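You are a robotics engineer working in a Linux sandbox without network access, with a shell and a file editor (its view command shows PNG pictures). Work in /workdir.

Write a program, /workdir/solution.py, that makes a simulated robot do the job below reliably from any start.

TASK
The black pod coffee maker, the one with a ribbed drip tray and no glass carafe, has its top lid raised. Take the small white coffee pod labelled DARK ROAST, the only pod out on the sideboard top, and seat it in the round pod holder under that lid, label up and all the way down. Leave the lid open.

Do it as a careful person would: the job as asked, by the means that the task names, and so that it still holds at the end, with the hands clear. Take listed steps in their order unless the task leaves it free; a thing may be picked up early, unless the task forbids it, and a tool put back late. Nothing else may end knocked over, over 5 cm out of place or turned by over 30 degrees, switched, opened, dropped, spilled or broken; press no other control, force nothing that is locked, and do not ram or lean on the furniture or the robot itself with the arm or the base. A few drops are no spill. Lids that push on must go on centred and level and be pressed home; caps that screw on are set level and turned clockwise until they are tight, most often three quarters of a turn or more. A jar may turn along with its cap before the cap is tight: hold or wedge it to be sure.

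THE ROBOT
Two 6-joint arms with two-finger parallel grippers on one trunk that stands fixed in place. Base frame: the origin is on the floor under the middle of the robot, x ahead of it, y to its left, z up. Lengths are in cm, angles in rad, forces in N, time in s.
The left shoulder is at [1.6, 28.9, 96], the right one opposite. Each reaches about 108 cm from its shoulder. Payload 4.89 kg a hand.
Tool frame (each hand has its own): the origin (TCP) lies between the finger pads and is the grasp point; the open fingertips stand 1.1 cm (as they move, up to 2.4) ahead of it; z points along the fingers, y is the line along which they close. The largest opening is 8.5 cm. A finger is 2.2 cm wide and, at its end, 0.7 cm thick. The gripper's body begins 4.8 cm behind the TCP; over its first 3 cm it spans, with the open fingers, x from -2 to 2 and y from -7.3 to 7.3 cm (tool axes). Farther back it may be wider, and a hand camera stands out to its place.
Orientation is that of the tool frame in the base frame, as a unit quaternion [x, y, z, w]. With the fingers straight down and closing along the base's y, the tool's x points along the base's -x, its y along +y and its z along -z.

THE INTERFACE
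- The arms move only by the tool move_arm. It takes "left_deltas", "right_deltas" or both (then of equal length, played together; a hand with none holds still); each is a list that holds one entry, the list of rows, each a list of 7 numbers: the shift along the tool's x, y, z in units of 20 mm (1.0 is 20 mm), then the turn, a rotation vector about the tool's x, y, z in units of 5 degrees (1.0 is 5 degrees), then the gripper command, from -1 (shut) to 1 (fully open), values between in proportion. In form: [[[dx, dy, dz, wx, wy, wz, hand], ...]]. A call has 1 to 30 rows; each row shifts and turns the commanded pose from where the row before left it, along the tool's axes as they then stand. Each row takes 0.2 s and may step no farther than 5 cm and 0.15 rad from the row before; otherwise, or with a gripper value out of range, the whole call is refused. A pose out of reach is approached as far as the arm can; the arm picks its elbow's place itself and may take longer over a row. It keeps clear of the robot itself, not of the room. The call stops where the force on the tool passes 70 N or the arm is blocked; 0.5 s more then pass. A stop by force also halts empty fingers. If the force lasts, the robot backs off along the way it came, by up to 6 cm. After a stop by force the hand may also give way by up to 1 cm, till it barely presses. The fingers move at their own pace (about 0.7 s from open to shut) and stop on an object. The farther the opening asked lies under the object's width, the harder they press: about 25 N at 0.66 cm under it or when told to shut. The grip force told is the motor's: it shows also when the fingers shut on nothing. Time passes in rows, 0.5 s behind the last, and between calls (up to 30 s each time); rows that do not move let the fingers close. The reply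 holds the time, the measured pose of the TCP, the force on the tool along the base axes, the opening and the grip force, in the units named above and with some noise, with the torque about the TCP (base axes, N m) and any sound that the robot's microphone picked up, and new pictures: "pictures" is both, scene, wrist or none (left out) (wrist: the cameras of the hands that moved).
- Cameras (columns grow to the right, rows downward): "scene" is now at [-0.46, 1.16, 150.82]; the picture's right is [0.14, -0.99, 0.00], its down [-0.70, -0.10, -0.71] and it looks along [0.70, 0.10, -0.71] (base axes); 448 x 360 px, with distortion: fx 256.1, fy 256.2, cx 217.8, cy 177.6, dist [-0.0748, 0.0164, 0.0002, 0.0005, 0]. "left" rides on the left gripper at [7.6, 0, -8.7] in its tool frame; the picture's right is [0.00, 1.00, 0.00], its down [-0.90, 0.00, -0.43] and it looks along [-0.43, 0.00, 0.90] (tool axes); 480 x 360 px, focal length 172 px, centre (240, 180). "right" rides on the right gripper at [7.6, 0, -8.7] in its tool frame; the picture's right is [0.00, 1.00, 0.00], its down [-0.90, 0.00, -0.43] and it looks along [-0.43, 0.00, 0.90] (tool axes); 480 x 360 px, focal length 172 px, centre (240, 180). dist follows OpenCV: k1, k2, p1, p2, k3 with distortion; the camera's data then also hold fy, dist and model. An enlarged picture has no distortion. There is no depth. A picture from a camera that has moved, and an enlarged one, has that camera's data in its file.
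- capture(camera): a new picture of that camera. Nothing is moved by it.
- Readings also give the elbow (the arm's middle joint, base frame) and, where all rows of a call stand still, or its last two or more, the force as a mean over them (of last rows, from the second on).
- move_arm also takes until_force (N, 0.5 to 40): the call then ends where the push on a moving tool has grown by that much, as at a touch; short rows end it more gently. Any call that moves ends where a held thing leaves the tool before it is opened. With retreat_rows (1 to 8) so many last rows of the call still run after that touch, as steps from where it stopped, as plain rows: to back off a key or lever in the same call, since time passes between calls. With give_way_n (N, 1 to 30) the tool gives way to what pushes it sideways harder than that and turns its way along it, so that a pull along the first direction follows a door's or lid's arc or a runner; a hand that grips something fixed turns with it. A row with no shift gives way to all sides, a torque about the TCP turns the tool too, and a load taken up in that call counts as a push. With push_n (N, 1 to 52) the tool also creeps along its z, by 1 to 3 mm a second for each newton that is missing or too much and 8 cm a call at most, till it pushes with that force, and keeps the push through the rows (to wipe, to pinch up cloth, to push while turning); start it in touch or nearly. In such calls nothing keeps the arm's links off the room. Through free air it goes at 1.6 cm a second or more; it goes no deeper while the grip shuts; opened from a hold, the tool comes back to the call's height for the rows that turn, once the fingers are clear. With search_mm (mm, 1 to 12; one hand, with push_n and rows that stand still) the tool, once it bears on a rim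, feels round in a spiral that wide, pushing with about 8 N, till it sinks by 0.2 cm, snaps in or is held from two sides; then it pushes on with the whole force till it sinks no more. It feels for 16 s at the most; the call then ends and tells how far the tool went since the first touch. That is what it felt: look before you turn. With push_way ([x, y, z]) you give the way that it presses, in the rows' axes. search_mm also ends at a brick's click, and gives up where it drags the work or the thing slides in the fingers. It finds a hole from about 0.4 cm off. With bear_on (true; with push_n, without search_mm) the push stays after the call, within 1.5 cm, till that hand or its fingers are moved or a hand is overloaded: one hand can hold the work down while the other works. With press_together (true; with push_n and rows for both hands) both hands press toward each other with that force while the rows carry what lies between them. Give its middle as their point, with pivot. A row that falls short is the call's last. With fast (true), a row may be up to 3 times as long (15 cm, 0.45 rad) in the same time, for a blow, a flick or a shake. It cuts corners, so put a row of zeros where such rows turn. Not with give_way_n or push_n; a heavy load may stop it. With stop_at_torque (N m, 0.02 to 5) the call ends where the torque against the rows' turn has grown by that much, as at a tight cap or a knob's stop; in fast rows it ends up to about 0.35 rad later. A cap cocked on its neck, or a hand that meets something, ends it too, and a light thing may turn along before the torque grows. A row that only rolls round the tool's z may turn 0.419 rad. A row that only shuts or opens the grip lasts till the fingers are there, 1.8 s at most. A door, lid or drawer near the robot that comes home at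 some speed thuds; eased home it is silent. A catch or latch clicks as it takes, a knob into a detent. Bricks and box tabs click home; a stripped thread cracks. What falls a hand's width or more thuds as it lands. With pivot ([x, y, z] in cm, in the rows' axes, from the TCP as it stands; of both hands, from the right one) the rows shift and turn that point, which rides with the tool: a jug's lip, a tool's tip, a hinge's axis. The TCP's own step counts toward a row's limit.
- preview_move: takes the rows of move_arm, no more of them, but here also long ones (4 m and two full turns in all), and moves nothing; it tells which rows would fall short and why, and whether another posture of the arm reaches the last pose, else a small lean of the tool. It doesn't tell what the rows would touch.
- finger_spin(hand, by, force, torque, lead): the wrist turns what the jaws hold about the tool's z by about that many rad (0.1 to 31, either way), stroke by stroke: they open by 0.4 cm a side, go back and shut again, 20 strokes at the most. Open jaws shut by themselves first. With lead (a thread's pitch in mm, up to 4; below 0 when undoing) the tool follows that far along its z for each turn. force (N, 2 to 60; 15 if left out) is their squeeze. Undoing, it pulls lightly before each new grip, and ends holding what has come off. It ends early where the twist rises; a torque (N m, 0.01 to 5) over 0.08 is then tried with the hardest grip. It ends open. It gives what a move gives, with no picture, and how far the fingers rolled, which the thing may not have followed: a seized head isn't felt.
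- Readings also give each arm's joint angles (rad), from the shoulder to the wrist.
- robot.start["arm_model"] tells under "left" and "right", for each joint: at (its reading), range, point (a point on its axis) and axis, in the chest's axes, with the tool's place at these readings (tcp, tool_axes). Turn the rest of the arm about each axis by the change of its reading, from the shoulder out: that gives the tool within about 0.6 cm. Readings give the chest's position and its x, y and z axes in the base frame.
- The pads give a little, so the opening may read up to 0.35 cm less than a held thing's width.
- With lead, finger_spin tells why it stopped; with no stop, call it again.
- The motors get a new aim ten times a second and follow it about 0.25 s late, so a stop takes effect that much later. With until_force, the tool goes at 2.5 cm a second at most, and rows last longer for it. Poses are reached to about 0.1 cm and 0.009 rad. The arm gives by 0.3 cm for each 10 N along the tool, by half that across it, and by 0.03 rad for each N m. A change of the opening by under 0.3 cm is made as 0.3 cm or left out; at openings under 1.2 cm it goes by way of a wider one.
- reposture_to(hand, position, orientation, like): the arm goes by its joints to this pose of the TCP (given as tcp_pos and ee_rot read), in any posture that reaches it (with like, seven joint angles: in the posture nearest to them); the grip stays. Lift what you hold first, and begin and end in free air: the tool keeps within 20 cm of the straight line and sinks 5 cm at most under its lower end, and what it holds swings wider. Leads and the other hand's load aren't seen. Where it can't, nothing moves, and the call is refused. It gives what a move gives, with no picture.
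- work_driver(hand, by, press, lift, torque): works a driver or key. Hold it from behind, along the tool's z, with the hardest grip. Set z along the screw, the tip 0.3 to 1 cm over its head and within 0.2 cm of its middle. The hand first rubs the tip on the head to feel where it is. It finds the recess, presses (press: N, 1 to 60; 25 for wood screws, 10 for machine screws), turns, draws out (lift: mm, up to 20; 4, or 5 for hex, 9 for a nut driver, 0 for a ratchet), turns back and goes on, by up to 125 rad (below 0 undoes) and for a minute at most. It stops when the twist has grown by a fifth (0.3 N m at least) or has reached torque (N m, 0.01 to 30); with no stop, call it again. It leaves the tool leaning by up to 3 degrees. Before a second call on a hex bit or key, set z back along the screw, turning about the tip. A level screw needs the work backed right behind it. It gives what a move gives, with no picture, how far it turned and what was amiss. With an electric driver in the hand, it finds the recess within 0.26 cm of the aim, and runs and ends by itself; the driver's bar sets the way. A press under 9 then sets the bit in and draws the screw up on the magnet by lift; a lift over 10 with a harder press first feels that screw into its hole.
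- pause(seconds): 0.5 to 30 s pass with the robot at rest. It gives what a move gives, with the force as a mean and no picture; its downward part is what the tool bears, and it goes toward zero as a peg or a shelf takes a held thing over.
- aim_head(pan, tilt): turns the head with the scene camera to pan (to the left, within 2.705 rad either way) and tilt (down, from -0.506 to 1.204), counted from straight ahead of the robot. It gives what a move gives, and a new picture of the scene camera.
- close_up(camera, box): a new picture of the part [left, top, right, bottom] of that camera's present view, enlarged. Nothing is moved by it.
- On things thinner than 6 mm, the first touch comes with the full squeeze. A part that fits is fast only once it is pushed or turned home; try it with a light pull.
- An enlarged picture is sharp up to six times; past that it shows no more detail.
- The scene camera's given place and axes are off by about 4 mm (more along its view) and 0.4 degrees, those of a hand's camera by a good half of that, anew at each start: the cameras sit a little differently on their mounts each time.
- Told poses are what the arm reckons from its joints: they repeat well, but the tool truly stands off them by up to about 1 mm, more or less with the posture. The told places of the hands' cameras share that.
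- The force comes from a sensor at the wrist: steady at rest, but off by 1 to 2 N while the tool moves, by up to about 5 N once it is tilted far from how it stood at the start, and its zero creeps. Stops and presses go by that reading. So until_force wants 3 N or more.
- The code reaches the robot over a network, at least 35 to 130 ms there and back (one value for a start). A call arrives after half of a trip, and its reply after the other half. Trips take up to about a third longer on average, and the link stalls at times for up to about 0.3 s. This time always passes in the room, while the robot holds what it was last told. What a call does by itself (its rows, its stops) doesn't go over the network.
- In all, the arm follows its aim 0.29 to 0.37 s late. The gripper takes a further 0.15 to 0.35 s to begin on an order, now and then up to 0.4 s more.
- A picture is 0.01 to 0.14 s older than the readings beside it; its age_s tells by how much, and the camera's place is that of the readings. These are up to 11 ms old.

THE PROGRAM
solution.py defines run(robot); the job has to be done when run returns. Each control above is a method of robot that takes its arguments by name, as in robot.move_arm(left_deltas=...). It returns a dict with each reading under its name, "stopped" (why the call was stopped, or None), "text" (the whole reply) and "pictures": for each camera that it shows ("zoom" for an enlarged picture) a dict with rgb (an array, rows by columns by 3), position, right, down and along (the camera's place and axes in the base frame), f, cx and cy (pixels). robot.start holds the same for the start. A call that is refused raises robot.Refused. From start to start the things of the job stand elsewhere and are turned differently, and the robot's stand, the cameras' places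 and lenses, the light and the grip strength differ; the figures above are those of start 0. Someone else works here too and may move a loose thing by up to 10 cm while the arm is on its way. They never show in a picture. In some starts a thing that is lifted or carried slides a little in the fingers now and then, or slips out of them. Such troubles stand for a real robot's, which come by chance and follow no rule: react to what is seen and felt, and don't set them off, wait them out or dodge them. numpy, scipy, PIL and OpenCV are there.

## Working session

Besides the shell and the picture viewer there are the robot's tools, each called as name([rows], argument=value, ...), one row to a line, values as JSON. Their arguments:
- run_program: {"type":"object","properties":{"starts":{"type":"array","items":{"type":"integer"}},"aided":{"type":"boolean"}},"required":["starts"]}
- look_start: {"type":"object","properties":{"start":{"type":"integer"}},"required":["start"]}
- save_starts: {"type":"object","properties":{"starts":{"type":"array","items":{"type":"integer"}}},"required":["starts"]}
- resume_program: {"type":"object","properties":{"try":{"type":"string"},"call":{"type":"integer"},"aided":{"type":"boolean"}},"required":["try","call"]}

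Start 0 reads:
time_s: 0.0
left_tcp_pos: [34.26, 18.23, 128.93]
left_ee_rot: [0.0, 1.0, 0.0, 0.001]
left_contact_force: [0.0, 0.0, 0.0]
left_moment: [0.0, 0.0, 0.0]
left_finger_gap: 8.51
left_finger_force: 0.0
left_joint angles: [0.328, -0.271, 0.0, 1.415, 1.147, 1.571, 0.328]
left_elbow: [-4.98, 45.0, 137.01]
right_tcp_pos: [44.99, -15.06, 120.18]
right_ee_rot: [0.0, 1.0, 0.0, 0.001]
right_contact_force: [0.0, 0.0, 0.0]
right_moment: [0.0, 0.0, 0.0]
right_finger_gap: 8.51
right_finger_force: 0.0
right_joint angles: [0.318, -0.079, 0.0, 1.496, 1.419, 1.571, 0.318]
right_elbow: [2.6, -42.39, 138.4]
chest position: [0.01, 0.01, 96.01]
chest axes: [[1.0, 0.0, 0.0], [0.0, 1.0, 0.0], [0.0, 0.0, 1.0]]
head pan, tilt: [0.141, 0.785]
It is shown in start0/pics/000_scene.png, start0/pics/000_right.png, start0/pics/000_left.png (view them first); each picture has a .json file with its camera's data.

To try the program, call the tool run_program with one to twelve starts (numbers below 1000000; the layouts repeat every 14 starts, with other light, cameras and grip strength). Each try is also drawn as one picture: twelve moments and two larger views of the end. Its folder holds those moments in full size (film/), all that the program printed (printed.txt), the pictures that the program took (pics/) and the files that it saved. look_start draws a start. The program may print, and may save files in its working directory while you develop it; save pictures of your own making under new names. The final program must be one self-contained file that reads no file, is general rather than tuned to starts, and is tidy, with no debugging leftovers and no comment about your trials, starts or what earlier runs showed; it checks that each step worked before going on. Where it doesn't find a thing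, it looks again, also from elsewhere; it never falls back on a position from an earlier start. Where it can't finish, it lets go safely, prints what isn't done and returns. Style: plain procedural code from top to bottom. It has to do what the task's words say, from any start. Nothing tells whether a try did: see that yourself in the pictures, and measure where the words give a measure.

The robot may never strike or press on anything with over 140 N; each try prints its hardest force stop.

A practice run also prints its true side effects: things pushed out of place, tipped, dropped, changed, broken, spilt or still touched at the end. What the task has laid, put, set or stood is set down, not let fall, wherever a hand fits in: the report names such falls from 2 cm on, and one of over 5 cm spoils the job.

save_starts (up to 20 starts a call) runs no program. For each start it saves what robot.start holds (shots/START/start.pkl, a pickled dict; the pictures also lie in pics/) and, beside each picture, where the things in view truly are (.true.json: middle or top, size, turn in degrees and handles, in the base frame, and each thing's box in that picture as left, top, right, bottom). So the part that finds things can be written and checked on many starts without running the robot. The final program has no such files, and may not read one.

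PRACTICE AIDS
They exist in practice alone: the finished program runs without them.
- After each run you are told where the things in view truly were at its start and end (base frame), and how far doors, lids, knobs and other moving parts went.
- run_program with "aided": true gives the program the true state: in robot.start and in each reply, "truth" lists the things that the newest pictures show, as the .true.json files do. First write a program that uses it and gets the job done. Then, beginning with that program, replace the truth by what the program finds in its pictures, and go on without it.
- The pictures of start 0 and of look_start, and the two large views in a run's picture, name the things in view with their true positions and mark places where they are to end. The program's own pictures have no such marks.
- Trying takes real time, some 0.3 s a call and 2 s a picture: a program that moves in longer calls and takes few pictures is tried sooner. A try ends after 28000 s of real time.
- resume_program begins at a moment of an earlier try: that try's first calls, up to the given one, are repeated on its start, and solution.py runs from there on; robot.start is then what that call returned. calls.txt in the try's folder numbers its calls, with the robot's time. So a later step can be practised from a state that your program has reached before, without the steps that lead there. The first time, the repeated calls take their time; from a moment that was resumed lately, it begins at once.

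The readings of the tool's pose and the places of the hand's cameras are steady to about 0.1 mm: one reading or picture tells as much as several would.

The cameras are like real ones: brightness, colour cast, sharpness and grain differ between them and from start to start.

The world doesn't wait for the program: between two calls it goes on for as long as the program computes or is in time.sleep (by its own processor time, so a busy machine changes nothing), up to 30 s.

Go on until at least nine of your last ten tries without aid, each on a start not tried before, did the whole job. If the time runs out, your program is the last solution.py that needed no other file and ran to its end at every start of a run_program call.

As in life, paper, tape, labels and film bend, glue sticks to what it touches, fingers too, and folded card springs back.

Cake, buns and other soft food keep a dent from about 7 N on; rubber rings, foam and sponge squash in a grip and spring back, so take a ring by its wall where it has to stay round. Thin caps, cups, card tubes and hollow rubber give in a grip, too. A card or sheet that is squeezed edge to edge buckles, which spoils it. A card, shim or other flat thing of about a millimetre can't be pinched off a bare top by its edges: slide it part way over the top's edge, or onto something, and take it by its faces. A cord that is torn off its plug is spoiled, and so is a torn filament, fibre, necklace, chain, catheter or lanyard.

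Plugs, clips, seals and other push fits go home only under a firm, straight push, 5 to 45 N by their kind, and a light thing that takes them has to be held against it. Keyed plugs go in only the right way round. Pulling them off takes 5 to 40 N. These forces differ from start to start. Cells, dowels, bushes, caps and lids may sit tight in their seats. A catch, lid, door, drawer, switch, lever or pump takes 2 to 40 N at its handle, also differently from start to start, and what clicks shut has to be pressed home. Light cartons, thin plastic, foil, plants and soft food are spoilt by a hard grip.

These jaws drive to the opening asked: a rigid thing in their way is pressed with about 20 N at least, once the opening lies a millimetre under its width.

```bash
cd /workdir; ls -laR . | head -50; cat start0/pics/*.json
```

```text
.:
total 16
drwxr-xr-x  4 agent agent 4096 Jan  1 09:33 .
drwxr-xr-x 22 root  root  4096 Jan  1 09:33 ..
drwxr-xr-x  2 agent agent 4096 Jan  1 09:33 pics
drwxr-xr-x  3 agent agent 4096 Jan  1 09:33 start0

./pics:
total 8
drwxr-xr-x 2 agent agent 4096 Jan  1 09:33 .
drwxr-xr-x 4 agent agent 4096 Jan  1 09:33 ..

./start0:
total 12
drwxr-xr-x 3 agent agent 4096 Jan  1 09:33 .
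drwxr-xr-x 4 agent agent 4096 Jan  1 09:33 ..
drwxr-xr-x 2 agent agent 4096 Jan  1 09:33 pics

./start0/pics:
total 756
drwxr-xr-x 2 agent agent   4096 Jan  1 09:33 .
drwxr-xr-x 3 agent agent   4096 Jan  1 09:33 ..
-rw-r--r-- 1 agent agent    188 Jan  1  1970 000_left.json
-rw-r--r-- 1 agent agent 261031 Jan  1  1970 000_left.png
-rw-r--r-- 1 agent agent    194 Jan  1  1970 000_right.json
-rw-r--r-- 1 agent agent 247020 Jan  1  1970 000_right.png
-rw-r--r-- 1 agent agent    271 Jan  1  1970 000_scene.json
-rw-r--r-- 1 agent agent 239138 Jan  1  1970 000_scene.png
{"position": [26.7, 18.24, 137.67], "right": [0.0004, 1.0, 0.0], "down": [0.9024, -0.0003, 0.431], "along": [0.431, -0.0002, -0.9024], "f": 171.5, "cx": 240.0, "cy": 180.0, "age_s": 0.029}{"position": [37.37, -14.96, 128.84], "right": [0.0004, 1.0, 0.0006], "down": [0.9025, -0.0006, 0.4307], "along": [0.4307, 0.0003, -0.9025], "f": 171.5, "cx": 240.0, "cy": 180.0, "age_s": 0.051}{"position": [-0.46, 1.16, 150.82], "right": [0.1412, -0.99, 0.0], "down": [-0.6995, -0.0997, -0.7077], "along": [0.7006, 0.0999, -0.7065], "f": 256.1, "cx": 217.8, "cy": 177.6, "fy": 256.2, "dist": [-0.0748, 0.0164, 0.0002, 0.0005, 0], "model": "radial", "age_s": 0.037}
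```

View /workdir/start0/pics/000_scene.png

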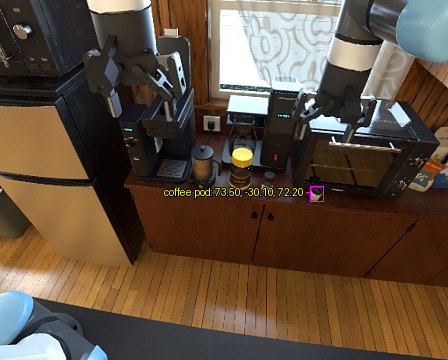

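View /workdir/start0/pics/000_right.png

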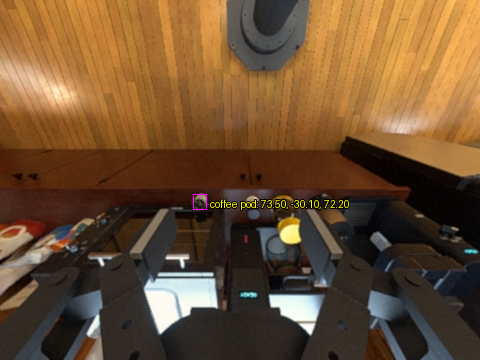

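View /workdir/start0/pics/000_left.png

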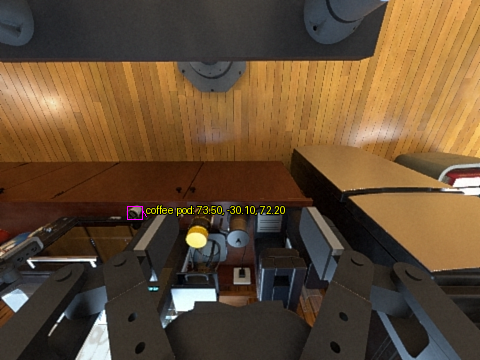

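save_starts(starts=[0,1,2,3,4,5,6,7,8,9,10,11,12,13])

```text
shots/0: start.pkl, pics/000_scene.true.json, pics/000_right.true.json, pics/000_left.true.json
shots/1: start.pkl, pics/000_scene.true.json, pics/000_right.true.json, pics/000_left.true.json
shots/2: start.pkl, pics/000_scene.true.json, pics/000_right.true.json, pics/000_left.true.json
shots/3: start.pkl, pics/000_scene.true.json, pics/000_right.true.json, pics/000_left.true.json
shots/4: start.pkl, pics/000_scene.true.json, pics/000_right.true.json, pics/000_left.true.json
shots/5: start.pkl, pics/000_scene.true.json, pics/000_right.true.json, pics/000_left.true.json
shots/6: start.pkl, pics/000_scene.true.json, pics/000_right.true.json, pics/000_left.true.json
shots/7: start.pkl, pics/000_scene.true.json, pics/000_right.true.json, pics/000_left.true.json
shots/8: start.pkl, pics/000_scene.true.json, pics/000_right.true.json, pics/000_left.true.json
shots/9: start.pkl, pics/000_scene.true.json, pics/000_right.true.json, pics/000_left.true.json
shots/10: start.pkl, pics/000_scene.true.json, pics/000_right.true.json, pics/000_left.true.json
shots/11: start.pkl, pics/000_scene.true.json, pics/000_right.true.json, pics/000_left.true.json
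shots/12: start.pkl, pics/000_scene.true.json, pics/000_right.true.json, pics/000_left.true.json
shots/13: start.pkl, pics/000_scene.true.json, pics/000_right.true.json, pics/000_left.true.json
```

look_start(start=1)

```text
time_s: 0.0
left_tcp_pos: [44.92, 15.29, 123.05]
left_ee_rot: [0.0, 1.0, 0.0, 0.0]
left_contact_force: [0.0, 0.0, 0.0]
left_moment: [0.0, 0.0, 0.0]
left_finger_gap: 8.5
left_finger_force: 0.2
left_joint angles: [0.314, -0.07, 0.0, 1.412, 1.344, 1.571, 0.314]
left_elbow: [3.01, 42.19, 138.4]
right_tcp_pos: [41.34, -23.24, 126.77]
right_ee_rot: [0.0, 1.0, 0.0, 0.0]
right_contact_force: [0.0, 0.0, 0.0]
right_moment: [0.0, 0.0, 0.0]
right_finger_gap: 8.5
right_finger_force: 0.1
right_joint angles: [0.147, -0.216, 0.0, 1.436, 1.22, 1.571, 0.147]
right_elbow: [-3.08, -42.6, 137.5]
chest position: [0.0, 0.0, 96.0]
chest axes: [[1.0, -0.0002, 0.0], [0.0002, 1.0, 0.0], [0.0, 0.0, 1.0]]
head pan, tilt: [0.04, 0.604]
pictures: runs/002_start1/pics/000_scene.png, runs/002_start1/pics/000_right.png, runs/002_start1/pics/000_left.png
```

```bash
cd /workdir; for i in 0 1 2 3 4 5 6 7 8 9 10 11 12 13; do echo == $i; cat shots/$i/pics/000_scene.true.json; echo; done; python3 -c "
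import pickle
s=pickle.load(open('shots/0/start.pkl','rb'))
for k,v in s.items():
    if k!='pictures': print(k,':',v)
for k,v in s['pictures'].items(): print(k,{a:(b if a!='rgb' else b.shape) for a,b in v.items()})
"; nproc; free -g; python3 -c "import cv2,scipy,numpy;print(cv2.__version__,scipy.__version__,numpy.__version__)"; pip list 2>/dev/null
```

```text
== 0
{"time_s": 0.0, "things": [{"name": "coffee pod", "centre": [73.5, -30.1, 72.2], "size": [5.0, 5.0, 4.4], "yaw": 30.0, "tilt": 0, "foot_top_z": [70.0, 74.4], "box": [310, 186, 323, 201]}]}
== 1
{"time_s": 0.0, "things": [{"name": "coffee pod", "centre": [66.7, -44.8, 72.2], "size": [5.0, 5.0, 4.4], "yaw": -5.0, "tilt": 0, "foot_top_z": [70.0, 74.4], "box": [305, 227, 316, 239]}, {"name": "cup size dial", "centre": [66.6, 34.0, 91.0], "handles": [[65.9, 34.0, 91.0]], "moves": "turns", "axis": [1.0, 0.0, 0.0], "pivot": [67.7, 34.0, 91.0], "now": 0.0, "shut_open": [0.0, 100.0], "box": [153, 199, 160, 206]}, {"name": "microwave start button", "centre": [64.7, 54.4, 120.8], "handles": [[64.5, 54.4, 120.8]], "moves": "slides", "axis": [1.0, 0.0, 0.0], "now": -0.0, "shut_open": [0.0, 0.2], "box": [88, 146, 96, 151]}]}
== 2
{"time_s": 0.0, "things": [{"name": "coffee pod", "centre": [64.9, -22.7, 72.2], "size": [5.0, 5.0, 4.4], "yaw": -169.0, "tilt": 0, "foot_top_z": [70.0, 74.4], "box": [261, 162, 275, 177]}, {"name": "microwave start button", "centre": [59.7, 59.5, 120.8], "handles": [[59.5, 59.5, 120.8]], "moves": "slides", "axis": [1.0, 0.0, 0.0], "now": -0.0, "shut_open": [0.0, 0.2]}]}
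== 3
{"time_s": 0.0, "things": [{"name": "coffee pod", "centre": [66.8, -25.3, 72.2], "size": [5.0, 5.0, 4.4], "yaw": 101.0, "tilt": 0, "foot_top_z": [70.0, 74.4], "box": [281, 169, 292, 179]}, {"name": "microwave start button", "centre": [64.7, 59.4, 120.8], "handles": [[64.5, 59.4, 120.8]], "moves": "slides", "axis": [1.0, 0.0, 0.0], "now": -0.0, "shut_open": [0.0, 0.2], "box": [84, 70, 94, 76]}, {"name": "cup size dial", "centre": [66.6, 39.0, 91.0], "handles": [[65.9, 39.0, 91.0]], "moves": "turns", "axis": [1.0, 0.0, 0.0], "pivot": [67.7, 39.0, 91.0], "now": 0.0, "shut_open": [0.0, 100.0], "box": [156, 132, 163, 140]}, {"name": "microwave time dial", "centre": [63.8, 61.6, 131.4], "handles": [[63.5, 61.6, 131.4]], "moves": "turns", "axis": [1.0, 0.0, 0.0], "pivot": [64.9, 61.6, 131.4], "now": 0.0, "shut_open": [0.0, 330.0], "box": [58, 34, 75, 51]}, {"name": "microwave stop button", "centre": [64.7, 63.8, 120.8], "handles": [[64.5, 63.8, 120.8]], "moves": "slides", "axis": [1.0, 0.0, 0.0], "now": -0.0, "shut_open": [0.0, 0.2], "box": [74, 70, 84, 75]}, {"name": "pod coffee maker lid", "centre": [91.5, 27.0, 112.9], "handles": [[93.7, 27.0, 124.0]], "moves": "turns", "axis": [0.0, 1.0, 0.0], "pivot": [89.0, 27.0, 102.5], "now": 100.0, "shut_open": [0.0, 100.0], "box": [174, 37, 207, 92]}, {"name": "toaster oven door", "centre": [71.7, -44.6, 86.9], "handles": [[67.3, -44.3, 98.9]], "moves": "turns", "axis": [0.0, -1.0, 0.0], "pivot": [71.7, -48.5, 72.2], "now": -0.0, "shut_open": [0.0, 88.0], "box": [287, 123, 391, 176]}, {"name": "coffee jar lid", "centre": [70.5, -3.5, 86.6], "size": [7.7, 7.6, 3.0], "yaw": -90.0, "tilt": 0, "foot_top_z": [85.1, 88.1], "box": [240, 138, 256, 153]}, {"name": "glass baking dish", "centre": [84.0, -48.0, 103.0], "size": [26.0, 18.0, 4.0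], "yaw": -90.0, "tilt": 0, "foot_top_z": [101.0, 105.0], "box": [323, 95, 387, 125]}, {"name": "frother lid", "centre": [72.0, 12.5, 86.6], "size": [9.0, 9.0, 3.7], "yaw": -90.0, "tilt": 0, "foot_top_z": [84.8, 88.5], "handles": [[72.0, 12.5, 88.0]], "box": [207, 135, 225, 148]}, {"name": "brew button", "centre": [67.6, 39.0, 83.0], "handles": [[67.3, 39.0, 83.0]], "moves": "slides", "axis": [1.0, 0.0, 0.0], "now": -0.0, "shut_open": [0.0, 0.2]}]}
== 4
{"time_s": 0.0, "things": [{"name": "coffee pod", "centre": [62.3, -41.3, 72.2], "size": [5.0, 5.0, 4.4], "yaw": -176.0, "tilt": 0, "foot_top_z": [70.0, 74.4], "box": [261, 207, 271, 219]}, {"name": "glass baking dish", "centre": [79.0, -48.0, 103.0], "size": [26.0, 18.0, 4.0], "yaw": -90.0, "tilt": 0, "foot_top_z": [101.0, 105.0], "box": [244, 129, 306, 157]}, {"name": "toaster oven door", "centre": [66.7, -44.6, 86.9], "handles": [[62.3, -44.2, 98.9]], "moves": "turns", "axis": [0.0, -1.0, 0.0], "pivot": [66.7, -48.5, 72.2], "now": -0.0, "shut_open": [0.0, 88.0], "box": [234, 157, 314, 213]}]}
== 5
{"time_s": 0.0, "things": [{"name": "coffee pod", "centre": [67.9, -34.9, 72.2], "size": [5.0, 5.0, 4.4], "yaw": 9.0, "tilt": 0, "foot_top_z": [70.0, 74.4], "box": [283, 235, 297, 251]}, {"name": "cup size dial", "centre": [66.6, 34.0, 91.0], "handles": [[65.9, 34.0, 91.0]], "moves": "turns", "axis": [1.0, 0.0, 0.0], "pivot": [67.7, 34.0, 91.0], "now": 0.0, "shut_open": [0.0, 100.0], "box": [96, 219, 106, 229]}, {"name": "microwave start button", "centre": [64.7, 54.4, 120.8], "handles": [[64.5, 54.4, 120.8]], "moves": "slides", "axis": [1.0, 0.0, 0.0], "now": -0.0, "shut_open": [0.0, 0.2], "box": [-10, 150, 4, 156]}, {"name": "pod coffee maker lid", "centre": [91.5, 22.0, 112.9], "handles": [[93.7, 22.0, 124.0]], "moves": "turns",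 "axis": [0.0, 1.0, 0.0], "pivot": [89.0, 22.0, 102.5], "now": 100.0, "shut_open": [0.0, 100.0], "box": [114, 98, 159, 160]}, {"name": "microwave stop button", "centre": [64.7, 58.8, 120.8], "handles": [[64.5, 58.8, 120.8]], "moves": "slides", "axis": [1.0, 0.0, 0.0], "now": -0.0, "shut_open": [0.0, 0.2], "box": [-18, 151, -11, 157]}, {"name": "brew button", "centre": [67.6, 34.0, 83.0], "handles": [[67.3, 34.0, 83.0]], "moves": "slides", "axis": [1.0, 0.0, 0.0], "now": -0.0, "shut_open": [0.0, 0.2], "box": [104, 235, 111, 241]}, {"name": "frother lid", "centre": [72.0, 7.5, 86.6], "size": [9.0, 9.0, 3.7], "yaw": -90.0, "tilt": 0, "foot_top_z": [84.8, 88.5], "handles": [[72.0, 7.5, 88.0]], "box": [168, 211, 192, 229]}, {"name": "pod coffee maker", "centre": [81.5, 26.5, 85.7], "size": [23.5, 29.0, 31.4], "yaw": -90.0, "tilt": 0, "foot_top_z": [70.0, 101.4], "box": [85, 154, 169, 263]}]}
== 6
{"time_s": 0.0, "things": [{"name": "coffee pod", "centre": [70.9, -21.6, 72.2], "size": [5.0, 5.0, 4.4], "yaw": -171.0, "tilt": 0, "foot_top_z": [70.0, 74.4], "box": [283, 244, 293, 257]}, {"name": "microwave start button", "centre": [64.7, 59.5, 120.8], "handles": [[64.5, 59.5, 120.8]], "moves": "slides", "axis": [1.0, 0.0, 0.0], "now": -0.0, "shut_open": [0.0, 0.2], "box": [102, 151, 109, 156]}, {"name": "cup size dial", "centre": [66.6, 39.0, 91.0], "handles": [[65.9, 39.0, 91.0]], "moves": "turns", "axis": [1.0, 0.0, 0.0], "pivot": [67.7, 39.0, 91.0], "now": 0.0, "shut_open": [0.0, 100.0], "box": [160, 210, 167, 217]}, {"name": "microwave time dial", "centre": [63.8, 61.7, 131.4], "handles": [[63.5, 61.7, 131.4]], "moves": "turns", "axis": [1.0, 0.0, 0.0], "pivot": [64.9, 61.7, 131.4], "now": 0.0, "shut_open": [0.0, 330.0], "box": [85, 123, 99, 135]}, {"name": "microwave stop button",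 "centre": [64.7, 63.9, 120.8], "handles": [[64.5, 63.9, 120.8]], "moves": "slides", "axis": [1.0, 0.0, 0.0], "now": -0.0, "shut_open": [0.0, 0.2], "box": [93, 151, 100, 156]}, {"name": "pod coffee maker lid", "centre": [91.5, 27.0, 112.9], "handles": [[93.7, 27.0, 124.0]], "moves": "turns", "axis": [0.0, 1.0, 0.0], "pivot": [89.0, 27.0, 102.5], "now": 100.0, "shut_open": [0.0, 100.0], "box": [185, 127, 213, 172]}, {"name": "brew button", "centre": [67.5, 39.0, 83.0], "handles": [[67.3, 39.0, 83.0]], "moves": "slides", "axis": [1.0, 0.0, 0.0], "now": -0.0, "shut_open": [0.0, 0.2]}, {"name": "frother lid", "centre": [72.0, 12.5, 86.6], "size": [9.0, 9.0, 3.7], "yaw": -90.0, "tilt": 0, "foot_top_z": [84.8, 88.5], "handles": [[72.0, 12.5, 88.0]], "box": [211, 215, 230, 229]}]}
== 7
{"time_s": 0.0, "things": [{"name": "coffee pod", "centre": [70.5, -28.4, 72.2], "size": [5.0, 5.0, 4.4], "yaw": 165.0, "tilt": 0, "foot_top_z": [70.0, 74.4], "box": [286, 236, 298, 251]}, {"name": "cup size dial", "centre": [66.6, 34.0, 91.0], "handles": [[65.9, 34.0, 91.0]], "moves": "turns", "axis": [1.0, 0.0, 0.0], "pivot": [67.7, 34.0, 91.0], "now": 0.0, "shut_open": [0.0, 100.0], "box": [144, 210, 152, 219]}, {"name": "pod coffee maker lid", "centre": [91.5, 22.0, 112.9], "handles": [[93.7, 22.0, 124.0]], "moves": "turns", "axis": [0.0, 1.0, 0.0], "pivot": [89.0, 22.0, 102.5], "now": 100.0, "shut_open": [0.0, 100.0], "box": [180, 112, 200, 164]}, {"name": "frother lid", "centre": [72.0, 7.5, 86.6], "size": [9.0, 9.0, 3.7], "yaw": -90.0, "tilt": 0, "foot_top_z": [84.8, 88.5], "handles": [[72.0, 7.5, 88.0]], "box": [203, 210, 224, 225]}, {"name": "microwave start button", "centre": [64.7, 54.4, 120.8], "handles": [[64.5, 54.4, 120.8]], "moves": "slides", "axis": [1.0, 0.0, 0.0], "now": -0.0,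 "shut_open": [0.0, 0.2], "box": [70, 148, 79, 152]}, {"name": "brew button", "centre": [67.6, 34.0, 83.0], "handles": [[67.3, 34.0, 83.0]], "moves": "slides", "axis": [1.0, 0.0, 0.0], "now": -0.0, "shut_open": [0.0, 0.2], "box": [149, 224, 155, 229]}, {"name": "microwave stop button", "centre": [64.7, 58.8, 120.8], "handles": [[64.5, 58.8, 120.8]], "moves": "slides", "axis": [1.0, 0.0, 0.0], "now": -0.0, "shut_open": [0.0, 0.2], "box": [59, 147, 68, 152]}, {"name": "coffee jar lid", "centre": [70.5, -8.5, 86.6], "size": [7.7, 7.6, 3.0], "yaw": -90.0, "tilt": 0, "foot_top_z": [85.1, 88.1], "box": [241, 211, 260, 229]}, {"name": "pod coffee maker", "centre": [81.5, 26.5, 85.7], "size": [23.5, 29.0, 31.4], "yaw": -90.0, "tilt": 0, "foot_top_z": [70.0, 101.4], "box": [137, 160, 204, 248]}]}
== 8
{"time_s": 0.0, "things": [{"name": "coffee pod", "centre": [67.1, -22.4, 72.2], "size": [5.0, 5.0, 4.4], "yaw": 30.0, "tilt": 0, "foot_top_z": [70.0, 74.4], "box": [311, 241, 325, 256]}, {"name": "coffee jar lid", "centre": [70.5, 1.5, 86.6], "size": [7.7, 7.6, 3.0], "yaw": -90.0, "tilt": 0, "foot_top_z": [85.1, 88.1], "box": [254, 200, 274, 218]}, {"name": "toaster oven door", "centre": [71.7, -39.6, 86.9], "handles": [[67.3, -39.3, 98.9]], "moves": "turns", "axis": [0.0, -1.0, 0.0], "pivot": [71.7, -43.5, 72.2], "now": -0.0, "shut_open": [0.0, 88.0], "box": [313, 187, 445, 259]}, {"name": "glass baking dish", "centre": [84.0, -43.0, 103.0], "size": [26.0, 18.0, 4.0], "yaw": -90.0, "tilt": 0, "foot_top_z": [101.0, 105.0], "box": [352, 157, 437, 193]}, {"name": "spice jar cap", "centre": [69.0, -10.0, 79.3], "size": [4.0, 4.0, 1.7], "yaw": -90.0, "tilt": 0, "foot_top_z": [78.4, 80.1], "box": [284, 224, 295, 234]}]}
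== 9
{"time_s": 0.0, "things": [{"name": "coffee pod", "centre": [71.7, -23.4, 72.2], "size": [5.0, 5.0, 4.4], "yaw": 132.0, "tilt": 0, "foot_top_z": [70.0, 74.4], "box": [241, 151, 251, 161]}, {"name": "microwave start button", "centre": [64.7, 59.5, 120.8], "handles": [[64.5, 59.5, 120.8]], "moves": "slides", "axis": [1.0, 0.0, 0.0], "now": -0.0, "shut_open": [0.0, 0.2], "box": [12, 86, 26, 92]}, {"name": "cup size dial", "centre": [66.6, 39.0, 91.0], "handles": [[65.9, 39.0, 91.0]], "moves": "turns", "axis": [1.0, 0.0, 0.0], "pivot": [67.7, 39.0, 91.0], "now": 0.0, "shut_open": [0.0, 100.0], "box": [111, 142, 120, 149]}, {"name": "microwave time dial", "centre": [63.8, 61.7, 131.4], "handles": [[63.5, 61.7, 131.4]], "moves": "turns", "axis": [1.0, 0.0, 0.0], "pivot": [64.9, 61.7, 131.4], "now": 0.0, "shut_open": [0.0, 330.0], "box": [-13, 51, -8, 63]}, {"name": "microwave stop button", "centre": [64.7, 63.9, 120.8], "handles": [[64.5, 63.9, 120.8]], "moves": "slides", "axis": [1.0, 0.0, 0.0], "now": -0.0, "shut_open": [0.0, 0.2], "box": [-1, 87, 12, 92]}, {"name": "pod coffee maker lid", "centre": [91.5, 27.0, 112.9], "handles": [[93.7, 27.0, 124.0]], "moves": "turns", "axis": [0.0, 1.0, 0.0], "pivot": [89.0, 27.0, 102.5], "now": 100.0, "shut_open": [0.0, 100.0], "box": [113, 37, 157, 95]}]}
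== 10
{"time_s": 0.0, "things": [{"name": "coffee pod", "centre": [62.0, -29.5, 72.2], "size": [5.0, 5.0, 4.4], "yaw": 99.0, "tilt": 0, "foot_top_z": [70.0, 74.4], "box": [258, 218, 268, 230]}, {"name": "frother lid", "centre": [67.0, 12.5, 86.6], "size": [9.0, 9.0, 3.7], "yaw": -90.0, "tilt": 0, "foot_top_z": [84.8, 88.5], "handles": [[67.0, 12.5, 88.0]], "box": [165, 197, 185, 212]}, {"name": "cup size dial", "centre": [61.6, 39.0, 91.0], "handles": [[60.9, 39.0, 91.0]], "moves": "turns", "axis": [1.0, 0.0, 0.0], "pivot": [62.7, 39.0, 91.0], "now": 0.0, "shut_open": [0.0, 100.0], "box": [105, 204, 114, 212]}, {"name": "pod coffee maker lid", "centre": [86.5, 27.0, 112.9], "handles": [[88.7, 27.0, 124.0]], "moves": "turns", "axis": [0.0, 1.0, 0.0], "pivot": [84.0, 27.0, 102.5], "now": 100.0, "shut_open": [0.0, 100.0], "box": [126, 113, 156, 155]}, {"name": "coffee jar lid", "centre": [65.5, -3.5, 86.6], "size": [7.7, 7.6, 3.0], "yaw": -90.0, "tilt": 0, "foot_top_z": [85.1, 88.1], "box": [201, 195, 218, 211]}]}
== 11
{"time_s": 0.0, "things": [{"name": "coffee pod", "centre": [72.9, -22.0, 72.2], "size": [5.0, 5.0, 4.4], "yaw": -171.0, "tilt": 0, "foot_top_z": [70.0, 74.4], "box": [249, 161, 259, 173]}, {"name": "microwave start button", "centre": [64.7, 59.5, 120.8], "handles": [[64.5, 59.5, 120.8]], "moves": "slides", "axis": [1.0, 0.0, 0.0], "now": -0.0, "shut_open": [0.0, 0.2], "box": [19, 89, 31, 94]}, {"name": "microwave time dial", "centre": [63.8, 61.7, 131.4], "handles": [[63.5, 61.7, 131.4]], "moves": "turns", "axis": [1.0, 0.0, 0.0], "pivot": [64.9, 61.7, 131.4], "now": 0.0, "shut_open": [0.0, 330.0], "box": [-14, 48, 2, 67]}, {"name": "cup size dial", "centre": [66.6, 39.0, 91.0], "handles": [[65.9, 39.0, 91.0]], "moves": "turns", "axis": [1.0, 0.0, 0.0], "pivot":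 [67.7, 39.0, 91.0], "now": 0.0, "shut_open": [0.0, 100.0], "box": [115, 149, 123, 157]}, {"name": "microwave stop button", "centre": [64.7, 63.9, 120.8], "handles": [[64.5, 63.9, 120.8]], "moves": "slides", "axis": [1.0, 0.0, 0.0], "now": -0.0, "shut_open": [0.0, 0.2], "box": [6, 89, 18, 96]}, {"name": "coffee jar lid", "centre": [70.5, -3.5, 86.6], "size": [7.7, 7.6, 3.0], "yaw": -90.0, "tilt": 0, "foot_top_z": [85.1, 88.1], "box": [210, 143, 227, 160]}, {"name": "pod coffee maker lid", "centre": [91.5, 27.0, 112.9], "handles": [[93.7, 27.0, 124.0]], "moves": "turns", "axis": [0.0, 1.0, 0.0], "pivot": [89.0, 27.0, 102.5], "now": 100.0, "shut_open": [0.0, 100.0], "box": [123, 43, 166, 101]}]}
== 12
{"time_s": 0.0, "things": [{"name": "coffee pod", "centre": [68.1, -35.0, 72.2], "size": [5.0, 5.0, 4.4], "yaw": -44.0, "tilt": 0, "foot_top_z": [70.0, 74.4], "box": [278, 176, 290, 188]}]}
== 13
{"time_s": 0.0, "things": [{"name": "coffee pod", "centre": [73.0, -43.1, 72.2], "size": [5.0, 5.0, 4.4], "yaw": 34.0, "tilt": 0, "foot_top_z": [70.0, 74.4], "box": [263, 151, 274, 163]}]}
stopped : None
text : time_s: 0.0
left_tcp_pos: [34.26, 18.23, 128.93]
left_ee_rot: [0.0, 1.0, 0.0, 0.001]
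left_contact_force: [0.0, 0.0, 0.0]
left_moment: [0.0, 0.0, 0.0]
left_finger_gap: 8.51
left_finger_force: 0.0
left_joint angles: [0.328, -0.271, 0.0, 1.415, 1.147, 1.571, 0.328]
left_elbow: [-4.98, 45.0, 137.01]
right_tcp_pos: [44.99, -15.06, 120.18]
right_ee_rot: [0.0, 1.0, 0.0, 0.001]
right_contact_force: [0.0, 0.0, 0.0]
right_moment: [0.0, 0.0, 0.0]
right_finger_gap: 8.51
right_finger_force: 0.0
right_joint angles: [0.318, -0.079, 0.0, 1.496, 1.419, 1.571, 0.318]
right_elbow: [2.6, -42.39, 138.4]
chest position: [0.01, 0.01, 96.01]
chest axes: [[1.0, 0.0, 0.0], [0.0, 1.0, 0.0], [0.0, 0.0, 1.0]]
head pan, tilt: [0.141, 0.785]
time_s : 0.0
left_tcp_pos : [34.26, 18.23, 128.93]
left_ee_rot : [0.0, 1.0, 0.0, 0.001]
left_contact_force : [0.0, 0.0, 0.0]
left_moment : [0.0, 0.0, 0.0]
left_finger_gap : 8.51
left_finger_force : 0.0
left_joint angles : [0.328, -0.271, 0.0, 1.415, 1.147, 1.571, 0.328]
left_elbow : [-4.98, 45.0, 137.01]
right_tcp_pos : [44.99, -15.06, 120.18]
right_ee_rot : [0.0, 1.0, 0.0, 0.001]
right_contact_force : [0.0, 0.0, 0.0]
right_moment : [0.0, 0.0, 0.0]
right_finger_gap : 8.51
right_finger_force : 0.0
right_joint angles : [0.318, -0.079, 0.0, 1.496, 1.419, 1.571, 0.318]
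right_elbow : [2.6, -42.39, 138.4]
chest position : [0.01, 0.01, 96.01]
chest axes : [[1.0, 0.0, 0.0], [0.0, 1.0, 0.0], [0.0, 0.0, 1.0]]
head pan, tilt : [0.141, 0.785]
arm_model : {'left': {'at': [0.32777, -0.27, 0.0, 1.41581, 1.14738, 1.57062, 0.32812], 'range': [[-2.96706, 2.96706], [-1.65806, 1.95477], [0.0, 0.0], [0.03491, 2.86234], [-1.15192, 4.76475], [-2.96706, 2.96706], [-3.05433, 3.05433]], 'point': [[6.0, 42.0, 0.0], [1.56, 28.93, 0.0], [1.56, 28.93, 0.0], [-4.96, 44.99, 40.96], [28.85, 33.49, 57.12], [24.76, 21.46, 57.12], [34.25, 18.24, 47.14]], 'axis': [[0.0, 0.0, -1.0], [0.322, 0.9467, 0.0], [0.0, 0.0, 0.0], [0.322, 0.9467, 0.0], [-0.322, -0.9467, 0.0], [0.9467, -0.322, 0.0016], [-0.0014, 0.0006, 1.0]], 'slides': [False, False, False, False, False, False, False], 'tcp': [34.27, 18.23, 32.94], 'tool_axes': [[-1.0, -0.0002, -0.0014], [-0.0002, 1.0, -0.0006], [0.0014, -0.0006, -1.0]]}, 'right': {'at': [0.31782, -0.07819, 0.0, 1.49522, 1.41808, 1.57097, 0.31782], 'range': [[-2.96706, 2.96706], [-1.65806, 1.95477], [0.0, 0.0], [0.03491, 2.86234], [-1.15192, 4.76475], [-2.96706, 2.96706], [-3.05433, 3.05433]], 'point': [[6.0, -42.0, 0.0], [1.69, -28.89, 0.0], [1.69, -28.89, 0.0], [2.63, -42.37, 42.37], [39.43, -30.27, 48.37], [35.46, -18.2, 48.37], [44.97, -15.08, 38.38]], 'axis': [[0.0, 0.0, 1.0], [-0.3125, 0.9499, 0.0], [0.0, 0.0, 0.0], [-0.3125, 0.9499, 0.0], [0.3125, -0.9499, 0.0], [-0.9499, -0.3125, -0.0011], [0.0011, 0.0002, -1.0]], 'slides': [False, False, False, False, False, False, False], 'tcp': [44.99, -15.07, 24.18], 'tool_axes': [[-1.0, -0.0001, -0.0011], [-0.0001, 1.0, 0.0002], [0.0011, 0.0002, -1.0]]}}
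scene {'position': array([ -0.46,   1.16, 150.82]), 'right': array([ 0.1412, -0.99  ,  0.    ]), 'down': array([-0.6995, -0.0997, -0.7077]), 'along': array([ 0.7006,  0.0999, -0.7065]), 'f': 256.1, 'cx': 217.8, 'cy': 177.6, 'fy': 256.2, 'dist': array([-0.0748,  0.0164,  0.0002,  0.0005,  0.    ]), 'model': 'radial', 'age_s': 0.037, 'rgb': (360, 448, 3)}
right {'position': array([ 37.37, -14.96, 128.84]), 'right': array([4.e-04, 1.e+00, 6.e-04]), 'down': array([ 9.025e-01, -6.000e-04,  4.307e-01]), 'along': array([ 4.307e-01,  3.000e-04, -9.025e-01]), 'f': 171.5, 'cx': 240.0, 'cy': 180.0, 'age_s': 0.051, 'rgb': (360, 480, 3)}
left {'position': array([ 26.7 ,  18.24, 137.67]), 'right': array([4.e-04, 1.e+00, 0.e+00]), 'down': array([ 9.024e-01, -3.000e-04,  4.310e-01]), 'along': array([ 4.310e-01, -2.000e-04, -9.024e-01]), 'f': 171.5, 'cx': 240.0, 'cy': 180.0, 'age_s': 0.029, 'rgb': (360, 480, 3)}
2
               total        used        free      shared  buff/cache   available
Mem:               3           0           3           0           0           3
Swap:              0           0           0
4.12.0 1.16.1 2.3.5
```

```bash
cd /workdir; mkdir -p tmp; python3 -c "
from PIL import Image
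ims=[Image.open(f'shots/{i}/pics/000_scene.png') for i in range(14)]
for n,part in enumerate([range(0,6),range(6,12),range(12,14)]):
    W=Image.new('RGB',(448*3,720))
    for k,i in enumerate(part): W.paste(ims[i],((k%3)*448,(k//3)*360))
    W.save(f'tmp/m{n}.png')
"
```

```text
(no output)
```

View /workdir/tmp/m0.png

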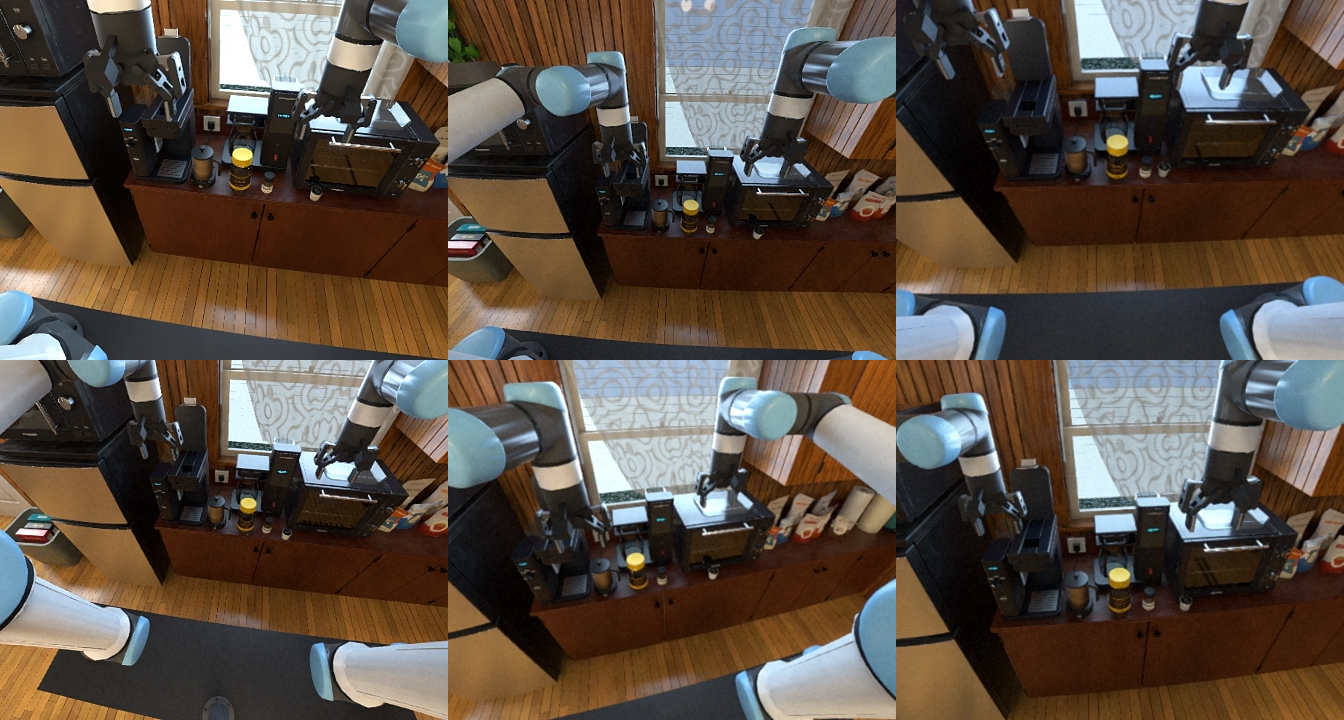

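View /workdir/tmp/m1.png

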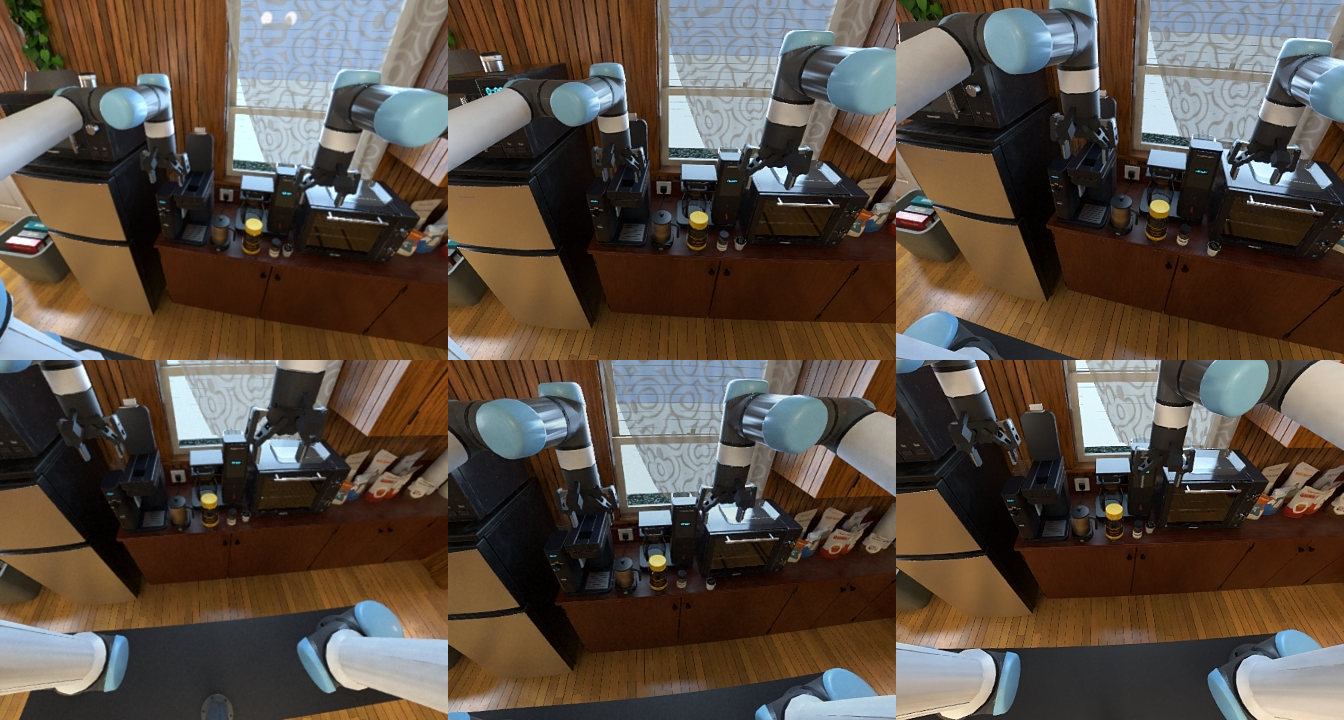

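```bash
cd /workdir; cat > lib.py <<'EOF'
import numpy as np, cv2, pickle
from scipy.spatial.transform import Rotation as Rot

def unit(v):
    v = np.asarray(v, float); return v / np.linalg.norm(v)

def pose(r, hand):
    return np.array(r[hand + "_tcp_pos"], float), Rot.from_quat(r[hand + "_ee_rot"]).as_matrix()

def rows_to(p0, R0, p1, R1, grip, step=4.5, turn=0.14):
    rv = Rot.from_matrix(R0.T @ R1).as_rotvec()
    n = max(1, int(np.ceil(max(np.linalg.norm(p1 - p0) / step, np.linalg.norm(rv) / turn))))
    rows = []; R = R0
    for i in range(n):
        rows.append(list(R.T @ (p1 - p0) / n / 2) + list(np.degrees(rv / n) / 5) + [grip])
        R = R @ Rot.from_rotvec(rv / n).as_matrix()
    return [[float(x) for x in row] for row in rows]

def frame(z, x):
    z = unit(z); x = np.asarray(x, float); x = unit(x - z * (x @ z))
    return np.column_stack([x, np.cross(z, x), z])

def project(pic, P):
    P = np.atleast_2d(P) - pic["position"]
    z = P @ pic["along"]; x = P @ pic["right"] / z; y = P @ pic["down"] / z
    if pic.get("dist") is not None:
        k1, k2, p1, p2, k3 = pic["dist"]; r2 = x * x + y * y
        s = 1 + k1 * r2 + k2 * r2 ** 2 + k3 * r2 ** 3
        x, y = x * s + 2 * p1 * x * y + p2 * (r2 + 2 * x * x), y * s + p1 * (r2 + 2 * y * y) + 2 * p2 * x * y
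    return np.column_stack([pic["cx"] + pic["f"] * x, pic["cy"] + pic.get("fy", pic["f"]) * y])

class Bot:
    def __init__(s, robot):
        s.robot = robot; s.r = robot.start; s.n = 0
    def go(s, hand, p, R, grip=1.0, step=4.5, **kw):
        p0, R0 = pose(s.r, hand)
        rows = rows_to(p0, R0, np.array(p, float), R, grip, step)
        while rows:
            s.r = s.robot.move_arm(**{hand + "_deltas": [rows[:30]]}, **kw); rows = rows[30:]
        print(hand, "->", np.round(p, 2), s.r[hand + "_tcp_pos"], s.r[hand + "_joint angles"], s.r[hand + "_contact_force"], s.r[hand+"_finger_gap"], s.r["stopped"])
        return s.r
    def save(s, name, pic):
        pickle.dump(pic, open(name + ".pkl", "wb")); cv2.imwrite(name + ".png", pic["rgb"][..., ::-1]); return pic
    def cap(s, cam, name):
        return s.save(name, s.robot.capture(camera=cam)["pictures"][cam])
    def zoom(s, cam, box, name):
        return s.save(name, s.robot.close_up(camera=cam, box=[int(b) for b in box])["pictures"]["zoom"])
EOF
cat > solution.py <<'EOF'
import sys; sys.path.insert(0, "/workdir")
from lib import *
def run(robot):
    b = Bot(robot)
    D = frame([0,0,-1],[-1,0,0])
    b.go("left", [30, 45, 120], D)
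    b.go("right", [30, -45, 120], D)
    r = robot.aim_head(pan=0.0, tilt=0.65)
    print(r["text"])
    pic = b.save("scene", r["pictures"]["scene"])
    for name, P, w in [("mach", [78,28,98], 60), ("hold", [78,27,100], 30), ("pod", [67,-25,73], 30), ("strip", [70,-30,80], 70)]:
        u, v = project(pic, P)[0]
        z = b.zoom("scene", [u-w, v-w*0.8, u+w, v+w*0.8], name)
        print({k:(x if k!="rgb" else x.shape) for k,x in z.items()})
EOF
```

```text
(no output)
```

run_program(starts=[3])

```text
start 3: the program ran to its end; ended at 6 s after 7 calls; force stops 0; side effects: none; picture: runs/003_start3/film.png
truly, at the start (base frame, cm): coffee pod middle [66.8, -25.3, 72.2], turned 101.0 degrees; microwave start button middle [64.7, 59.4, 120.8], slid to -0.0 (shut 0.0, open 0.2); cup size dial middle [66.6, 39.0, 91.0], turned to 0.0 degrees (shut 0.0, open 100.0); microwave time dial middle [63.8, 61.6, 131.4], turned to 0.0 degrees (shut 0.0, open 330.0); microwave stop button middle [64.7, 63.8, 120.8], slid to -0.0 (shut 0.0, open 0.2); pod coffee maker lid middle [91.5, 27.0, 112.9], turned to 100.0 degrees (shut 0.0, open 100.0); toaster oven door middle [71.7, -44.6, 86.9], turned to -0.0 degrees (shut 0.0, open 88.0); coffee jar lid middle [70.5, -3.5, 86.6], turned -90.0 degrees; glass baking dish middle [84.0, -48.0, 103.0], turned -90.0 degrees; frother lid middle [72.0, 12.5, 86.6], turned -90.0 degrees; brew button middle [67.6, 39.0, 83.0], slid to -0.0 (shut 0.0, open 0.2)
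truly, at the end (base frame, cm): coffee pod middle [66.8, -25.3, 72.2], turned 101.0 degrees; microwave start button middle [64.7, 59.4, 120.8], slid to -0.0 (shut 0.0, open 0.2); microwave time dial middle [63.8, 61.6, 131.4], turned to 0.0 degrees (shut 0.0, open 330.0); microwave stop button middle [64.7, 63.8, 120.8], slid to -0.0 (shut 0.0, open 0.2)
truly, parts that move: microwave start button slides from 0 (shut) to 2 (open) mm: -0 at the start, -0 to -0 on the way, -0 at the end; cup size dial turns from 0 (shut) to 100 (open) degrees: 0 at the start, 0 to 0 on the way, 0 at the end; microwave time dial turns from 0 (shut) to 330 (open) degrees: 0 at the start, 0 to 0 on the way, 0 at the end; microwave stop button slides from 0 (shut) to 2 (open) mm: -0 at the start, -0 to -0 on the way, -0 at the end; pod coffee maker lid turns from 0 (shut) to 100 (open) degrees: 100 at the start, 100 to 100 on the way, 100 at the end; toaster oven door turns from 0 (shut) to 88 (open) degrees: -0 at the start, -0 to -0 on the way, -0 at the end; brew button slides from 0 (shut) to 2 (open) mm: -0 at the start, -0 to -0 on the way, -0 at the end
left -> [ 30  45 120] [29.99, 44.97, 120.01] [-0.716, -0.667, 0.0, 1.85, 1.185, 1.566, -0.716] [0.5, -0.5, 0.0] 8.53 None
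right -> [ 30 -45 120] [30.0, -44.99, 120.0] [-0.716, -0.667, 0.0, 1.85, 1.185, 1.567, -0.716] [0.6, 0.5, 1.1] 8.53 None
time_s: 5.5
left_tcp_pos: [30.03, 44.99, 120.03]
left_ee_rot: [0.0, 1.0, 0.0, 0.0]
left_contact_force: [0.2, -0.3, -0.2]
left_moment: [0.06, 0.0, 0.0]
left_finger_gap: 8.53
left_finger_force: 0.2
left_joint angles: [-0.709, -0.663, 0.0, 1.848, 1.185, 1.571, -0.71]
left_elbow: [-13.41, 24.38, 129.5]
right_tcp_pos: [30.01, -44.96, 119.99]
right_ee_rot: [0.001, 1.0, 0.0, -0.001]
right_contact_force: [1.0, 0.9, 1.0]
right_moment: [-0.1, 0.14, 0.0]
right_finger_gap: 8.53
right_finger_force: 0.0
right_joint angles: [-0.709, -0.663, 0.0, 1.85, 1.185, 1.573, -0.707]
right_elbow: [-13.39, -24.4, 129.5]
chest position: [0.0, -0.02, 96.0]
chest axes: [[1.0, 0.0, 0.0], [0.0, 1.0, 0.0], [0.0, 0.0, 1.0]]
head pan, tilt: [0.0, 0.648]
{'position': array([  0.18,   0.  , 151.98]), 'right': array([ 3.e-04, -1.e+00,  0.e+00]), 'down': array([-6.035e-01, -2.000e-04, -7.974e-01]), 'along': array([ 7.974e-01,  2.000e-04, -6.035e-01]), 'f': 698.2, 'cx': 436.1, 'cy': 211.6, 'age_s': 0.034, 'rgb': (358, 448, 3)}
{'position': array([  0.18,   0.  , 151.98]), 'right': array([ 2.e-04, -1.e+00,  0.e+00]), 'down': array([-6.034e-01, -2.000e-04, -7.974e-01]), 'along': array([ 7.974e-01,  2.000e-04, -6.034e-01]), 'f': 1406.6, 'cx': 635.7, 'cy': 265.2, 'age_s': 0.041, 'rgb': (358, 448, 3)}
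{'position': array([  0.18,   0.  , 151.98]), 'right': array([ 2.e-04, -1.e+00,  0.e+00]), 'down': array([-6.034e-01, -1.000e-04, -7.974e-01]), 'along': array([ 7.974e-01,  2.000e-04, -6.034e-01]), 'f': 1405.6, 'cx': -125.0, 'cy': -134.0, 'age_s': 0.026, 'rgb': (358, 448, 3)}
{'position': array([  0.18,   0.  , 151.98]), 'right': array([ 2.e-04, -1.e+00,  0.e+00]), 'down': array([-6.034e-01, -1.000e-04, -7.974e-01]), 'along': array([ 7.974e-01,  2.000e-04, -6.034e-01]), 'f': 594.0, 'cx': 39.8, 'cy': 84.2, 'age_s': 0.033, 'rgb': (358, 448, 3)}
```

```bash
cd /workdir; ls -R runs/003_start3; cat > mont.py <<'EOF'
import sys
from PIL import Image
def mont(out, files, cols=2, scale=1.5, gamma=1.0):
    ims=[Image.open(f).convert('RGB') for f in files]
    if gamma!=1: ims=[i.point([int(255*(v/255)**gamma) for v in range(256)]*3) for i in ims]
    ims=[i.resize((int(i.width*scale),int(i.height*scale)),Image.LANCZOS) for i in ims]
    w=max(i.width for i in ims);h=max(i.height for i in ims)
    W=Image.new('RGB',(w*cols,h*((len(ims)+cols-1)//cols)))
    for k,i in enumerate(ims): W.paste(i,((k%cols)*w,(k//cols)*h))
    W.save(out)
if __name__=='__main__':
    mont(sys.argv[1],sys.argv[5:],int(sys.argv[2]),float(sys.argv[3]),float(sys.argv[4]))
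EOF
d=runs/003_start3; python3 mont.py tmp/a.png 2 1.5 0.6 $(find $d -name mach.png) $(find $d -name hold.png) $(find $d -name pod.png) $(find $d -name strip.png)
```

```text
runs/003_start3:
calls.txt
film
film.png
hold.pkl
hold.png
mach.pkl
mach.png
pics
pod.pkl
pod.png
printed.txt
scene.pkl
scene.png
solution.py
strip.pkl
strip.png

runs/003_start3/film:
00_0s.png
01_0s.png
02_0s.png
03_5s.png
04_5s.png
05_5s.png
06_5s.png
07_5s.png
08_5s.png
09_6s.png
10_6s.png
11_6s.png

runs/003_start3/pics:
000_left.json
000_left.png
000_right.json
000_right.png
000_scene.json
000_scene.png
003_scene.json
003_scene.png
004_zoom.json
004_zoom.png
005_zoom.json
005_zoom.png
006_zoom.json
006_zoom.png
007_zoom.json
007_zoom.png
```

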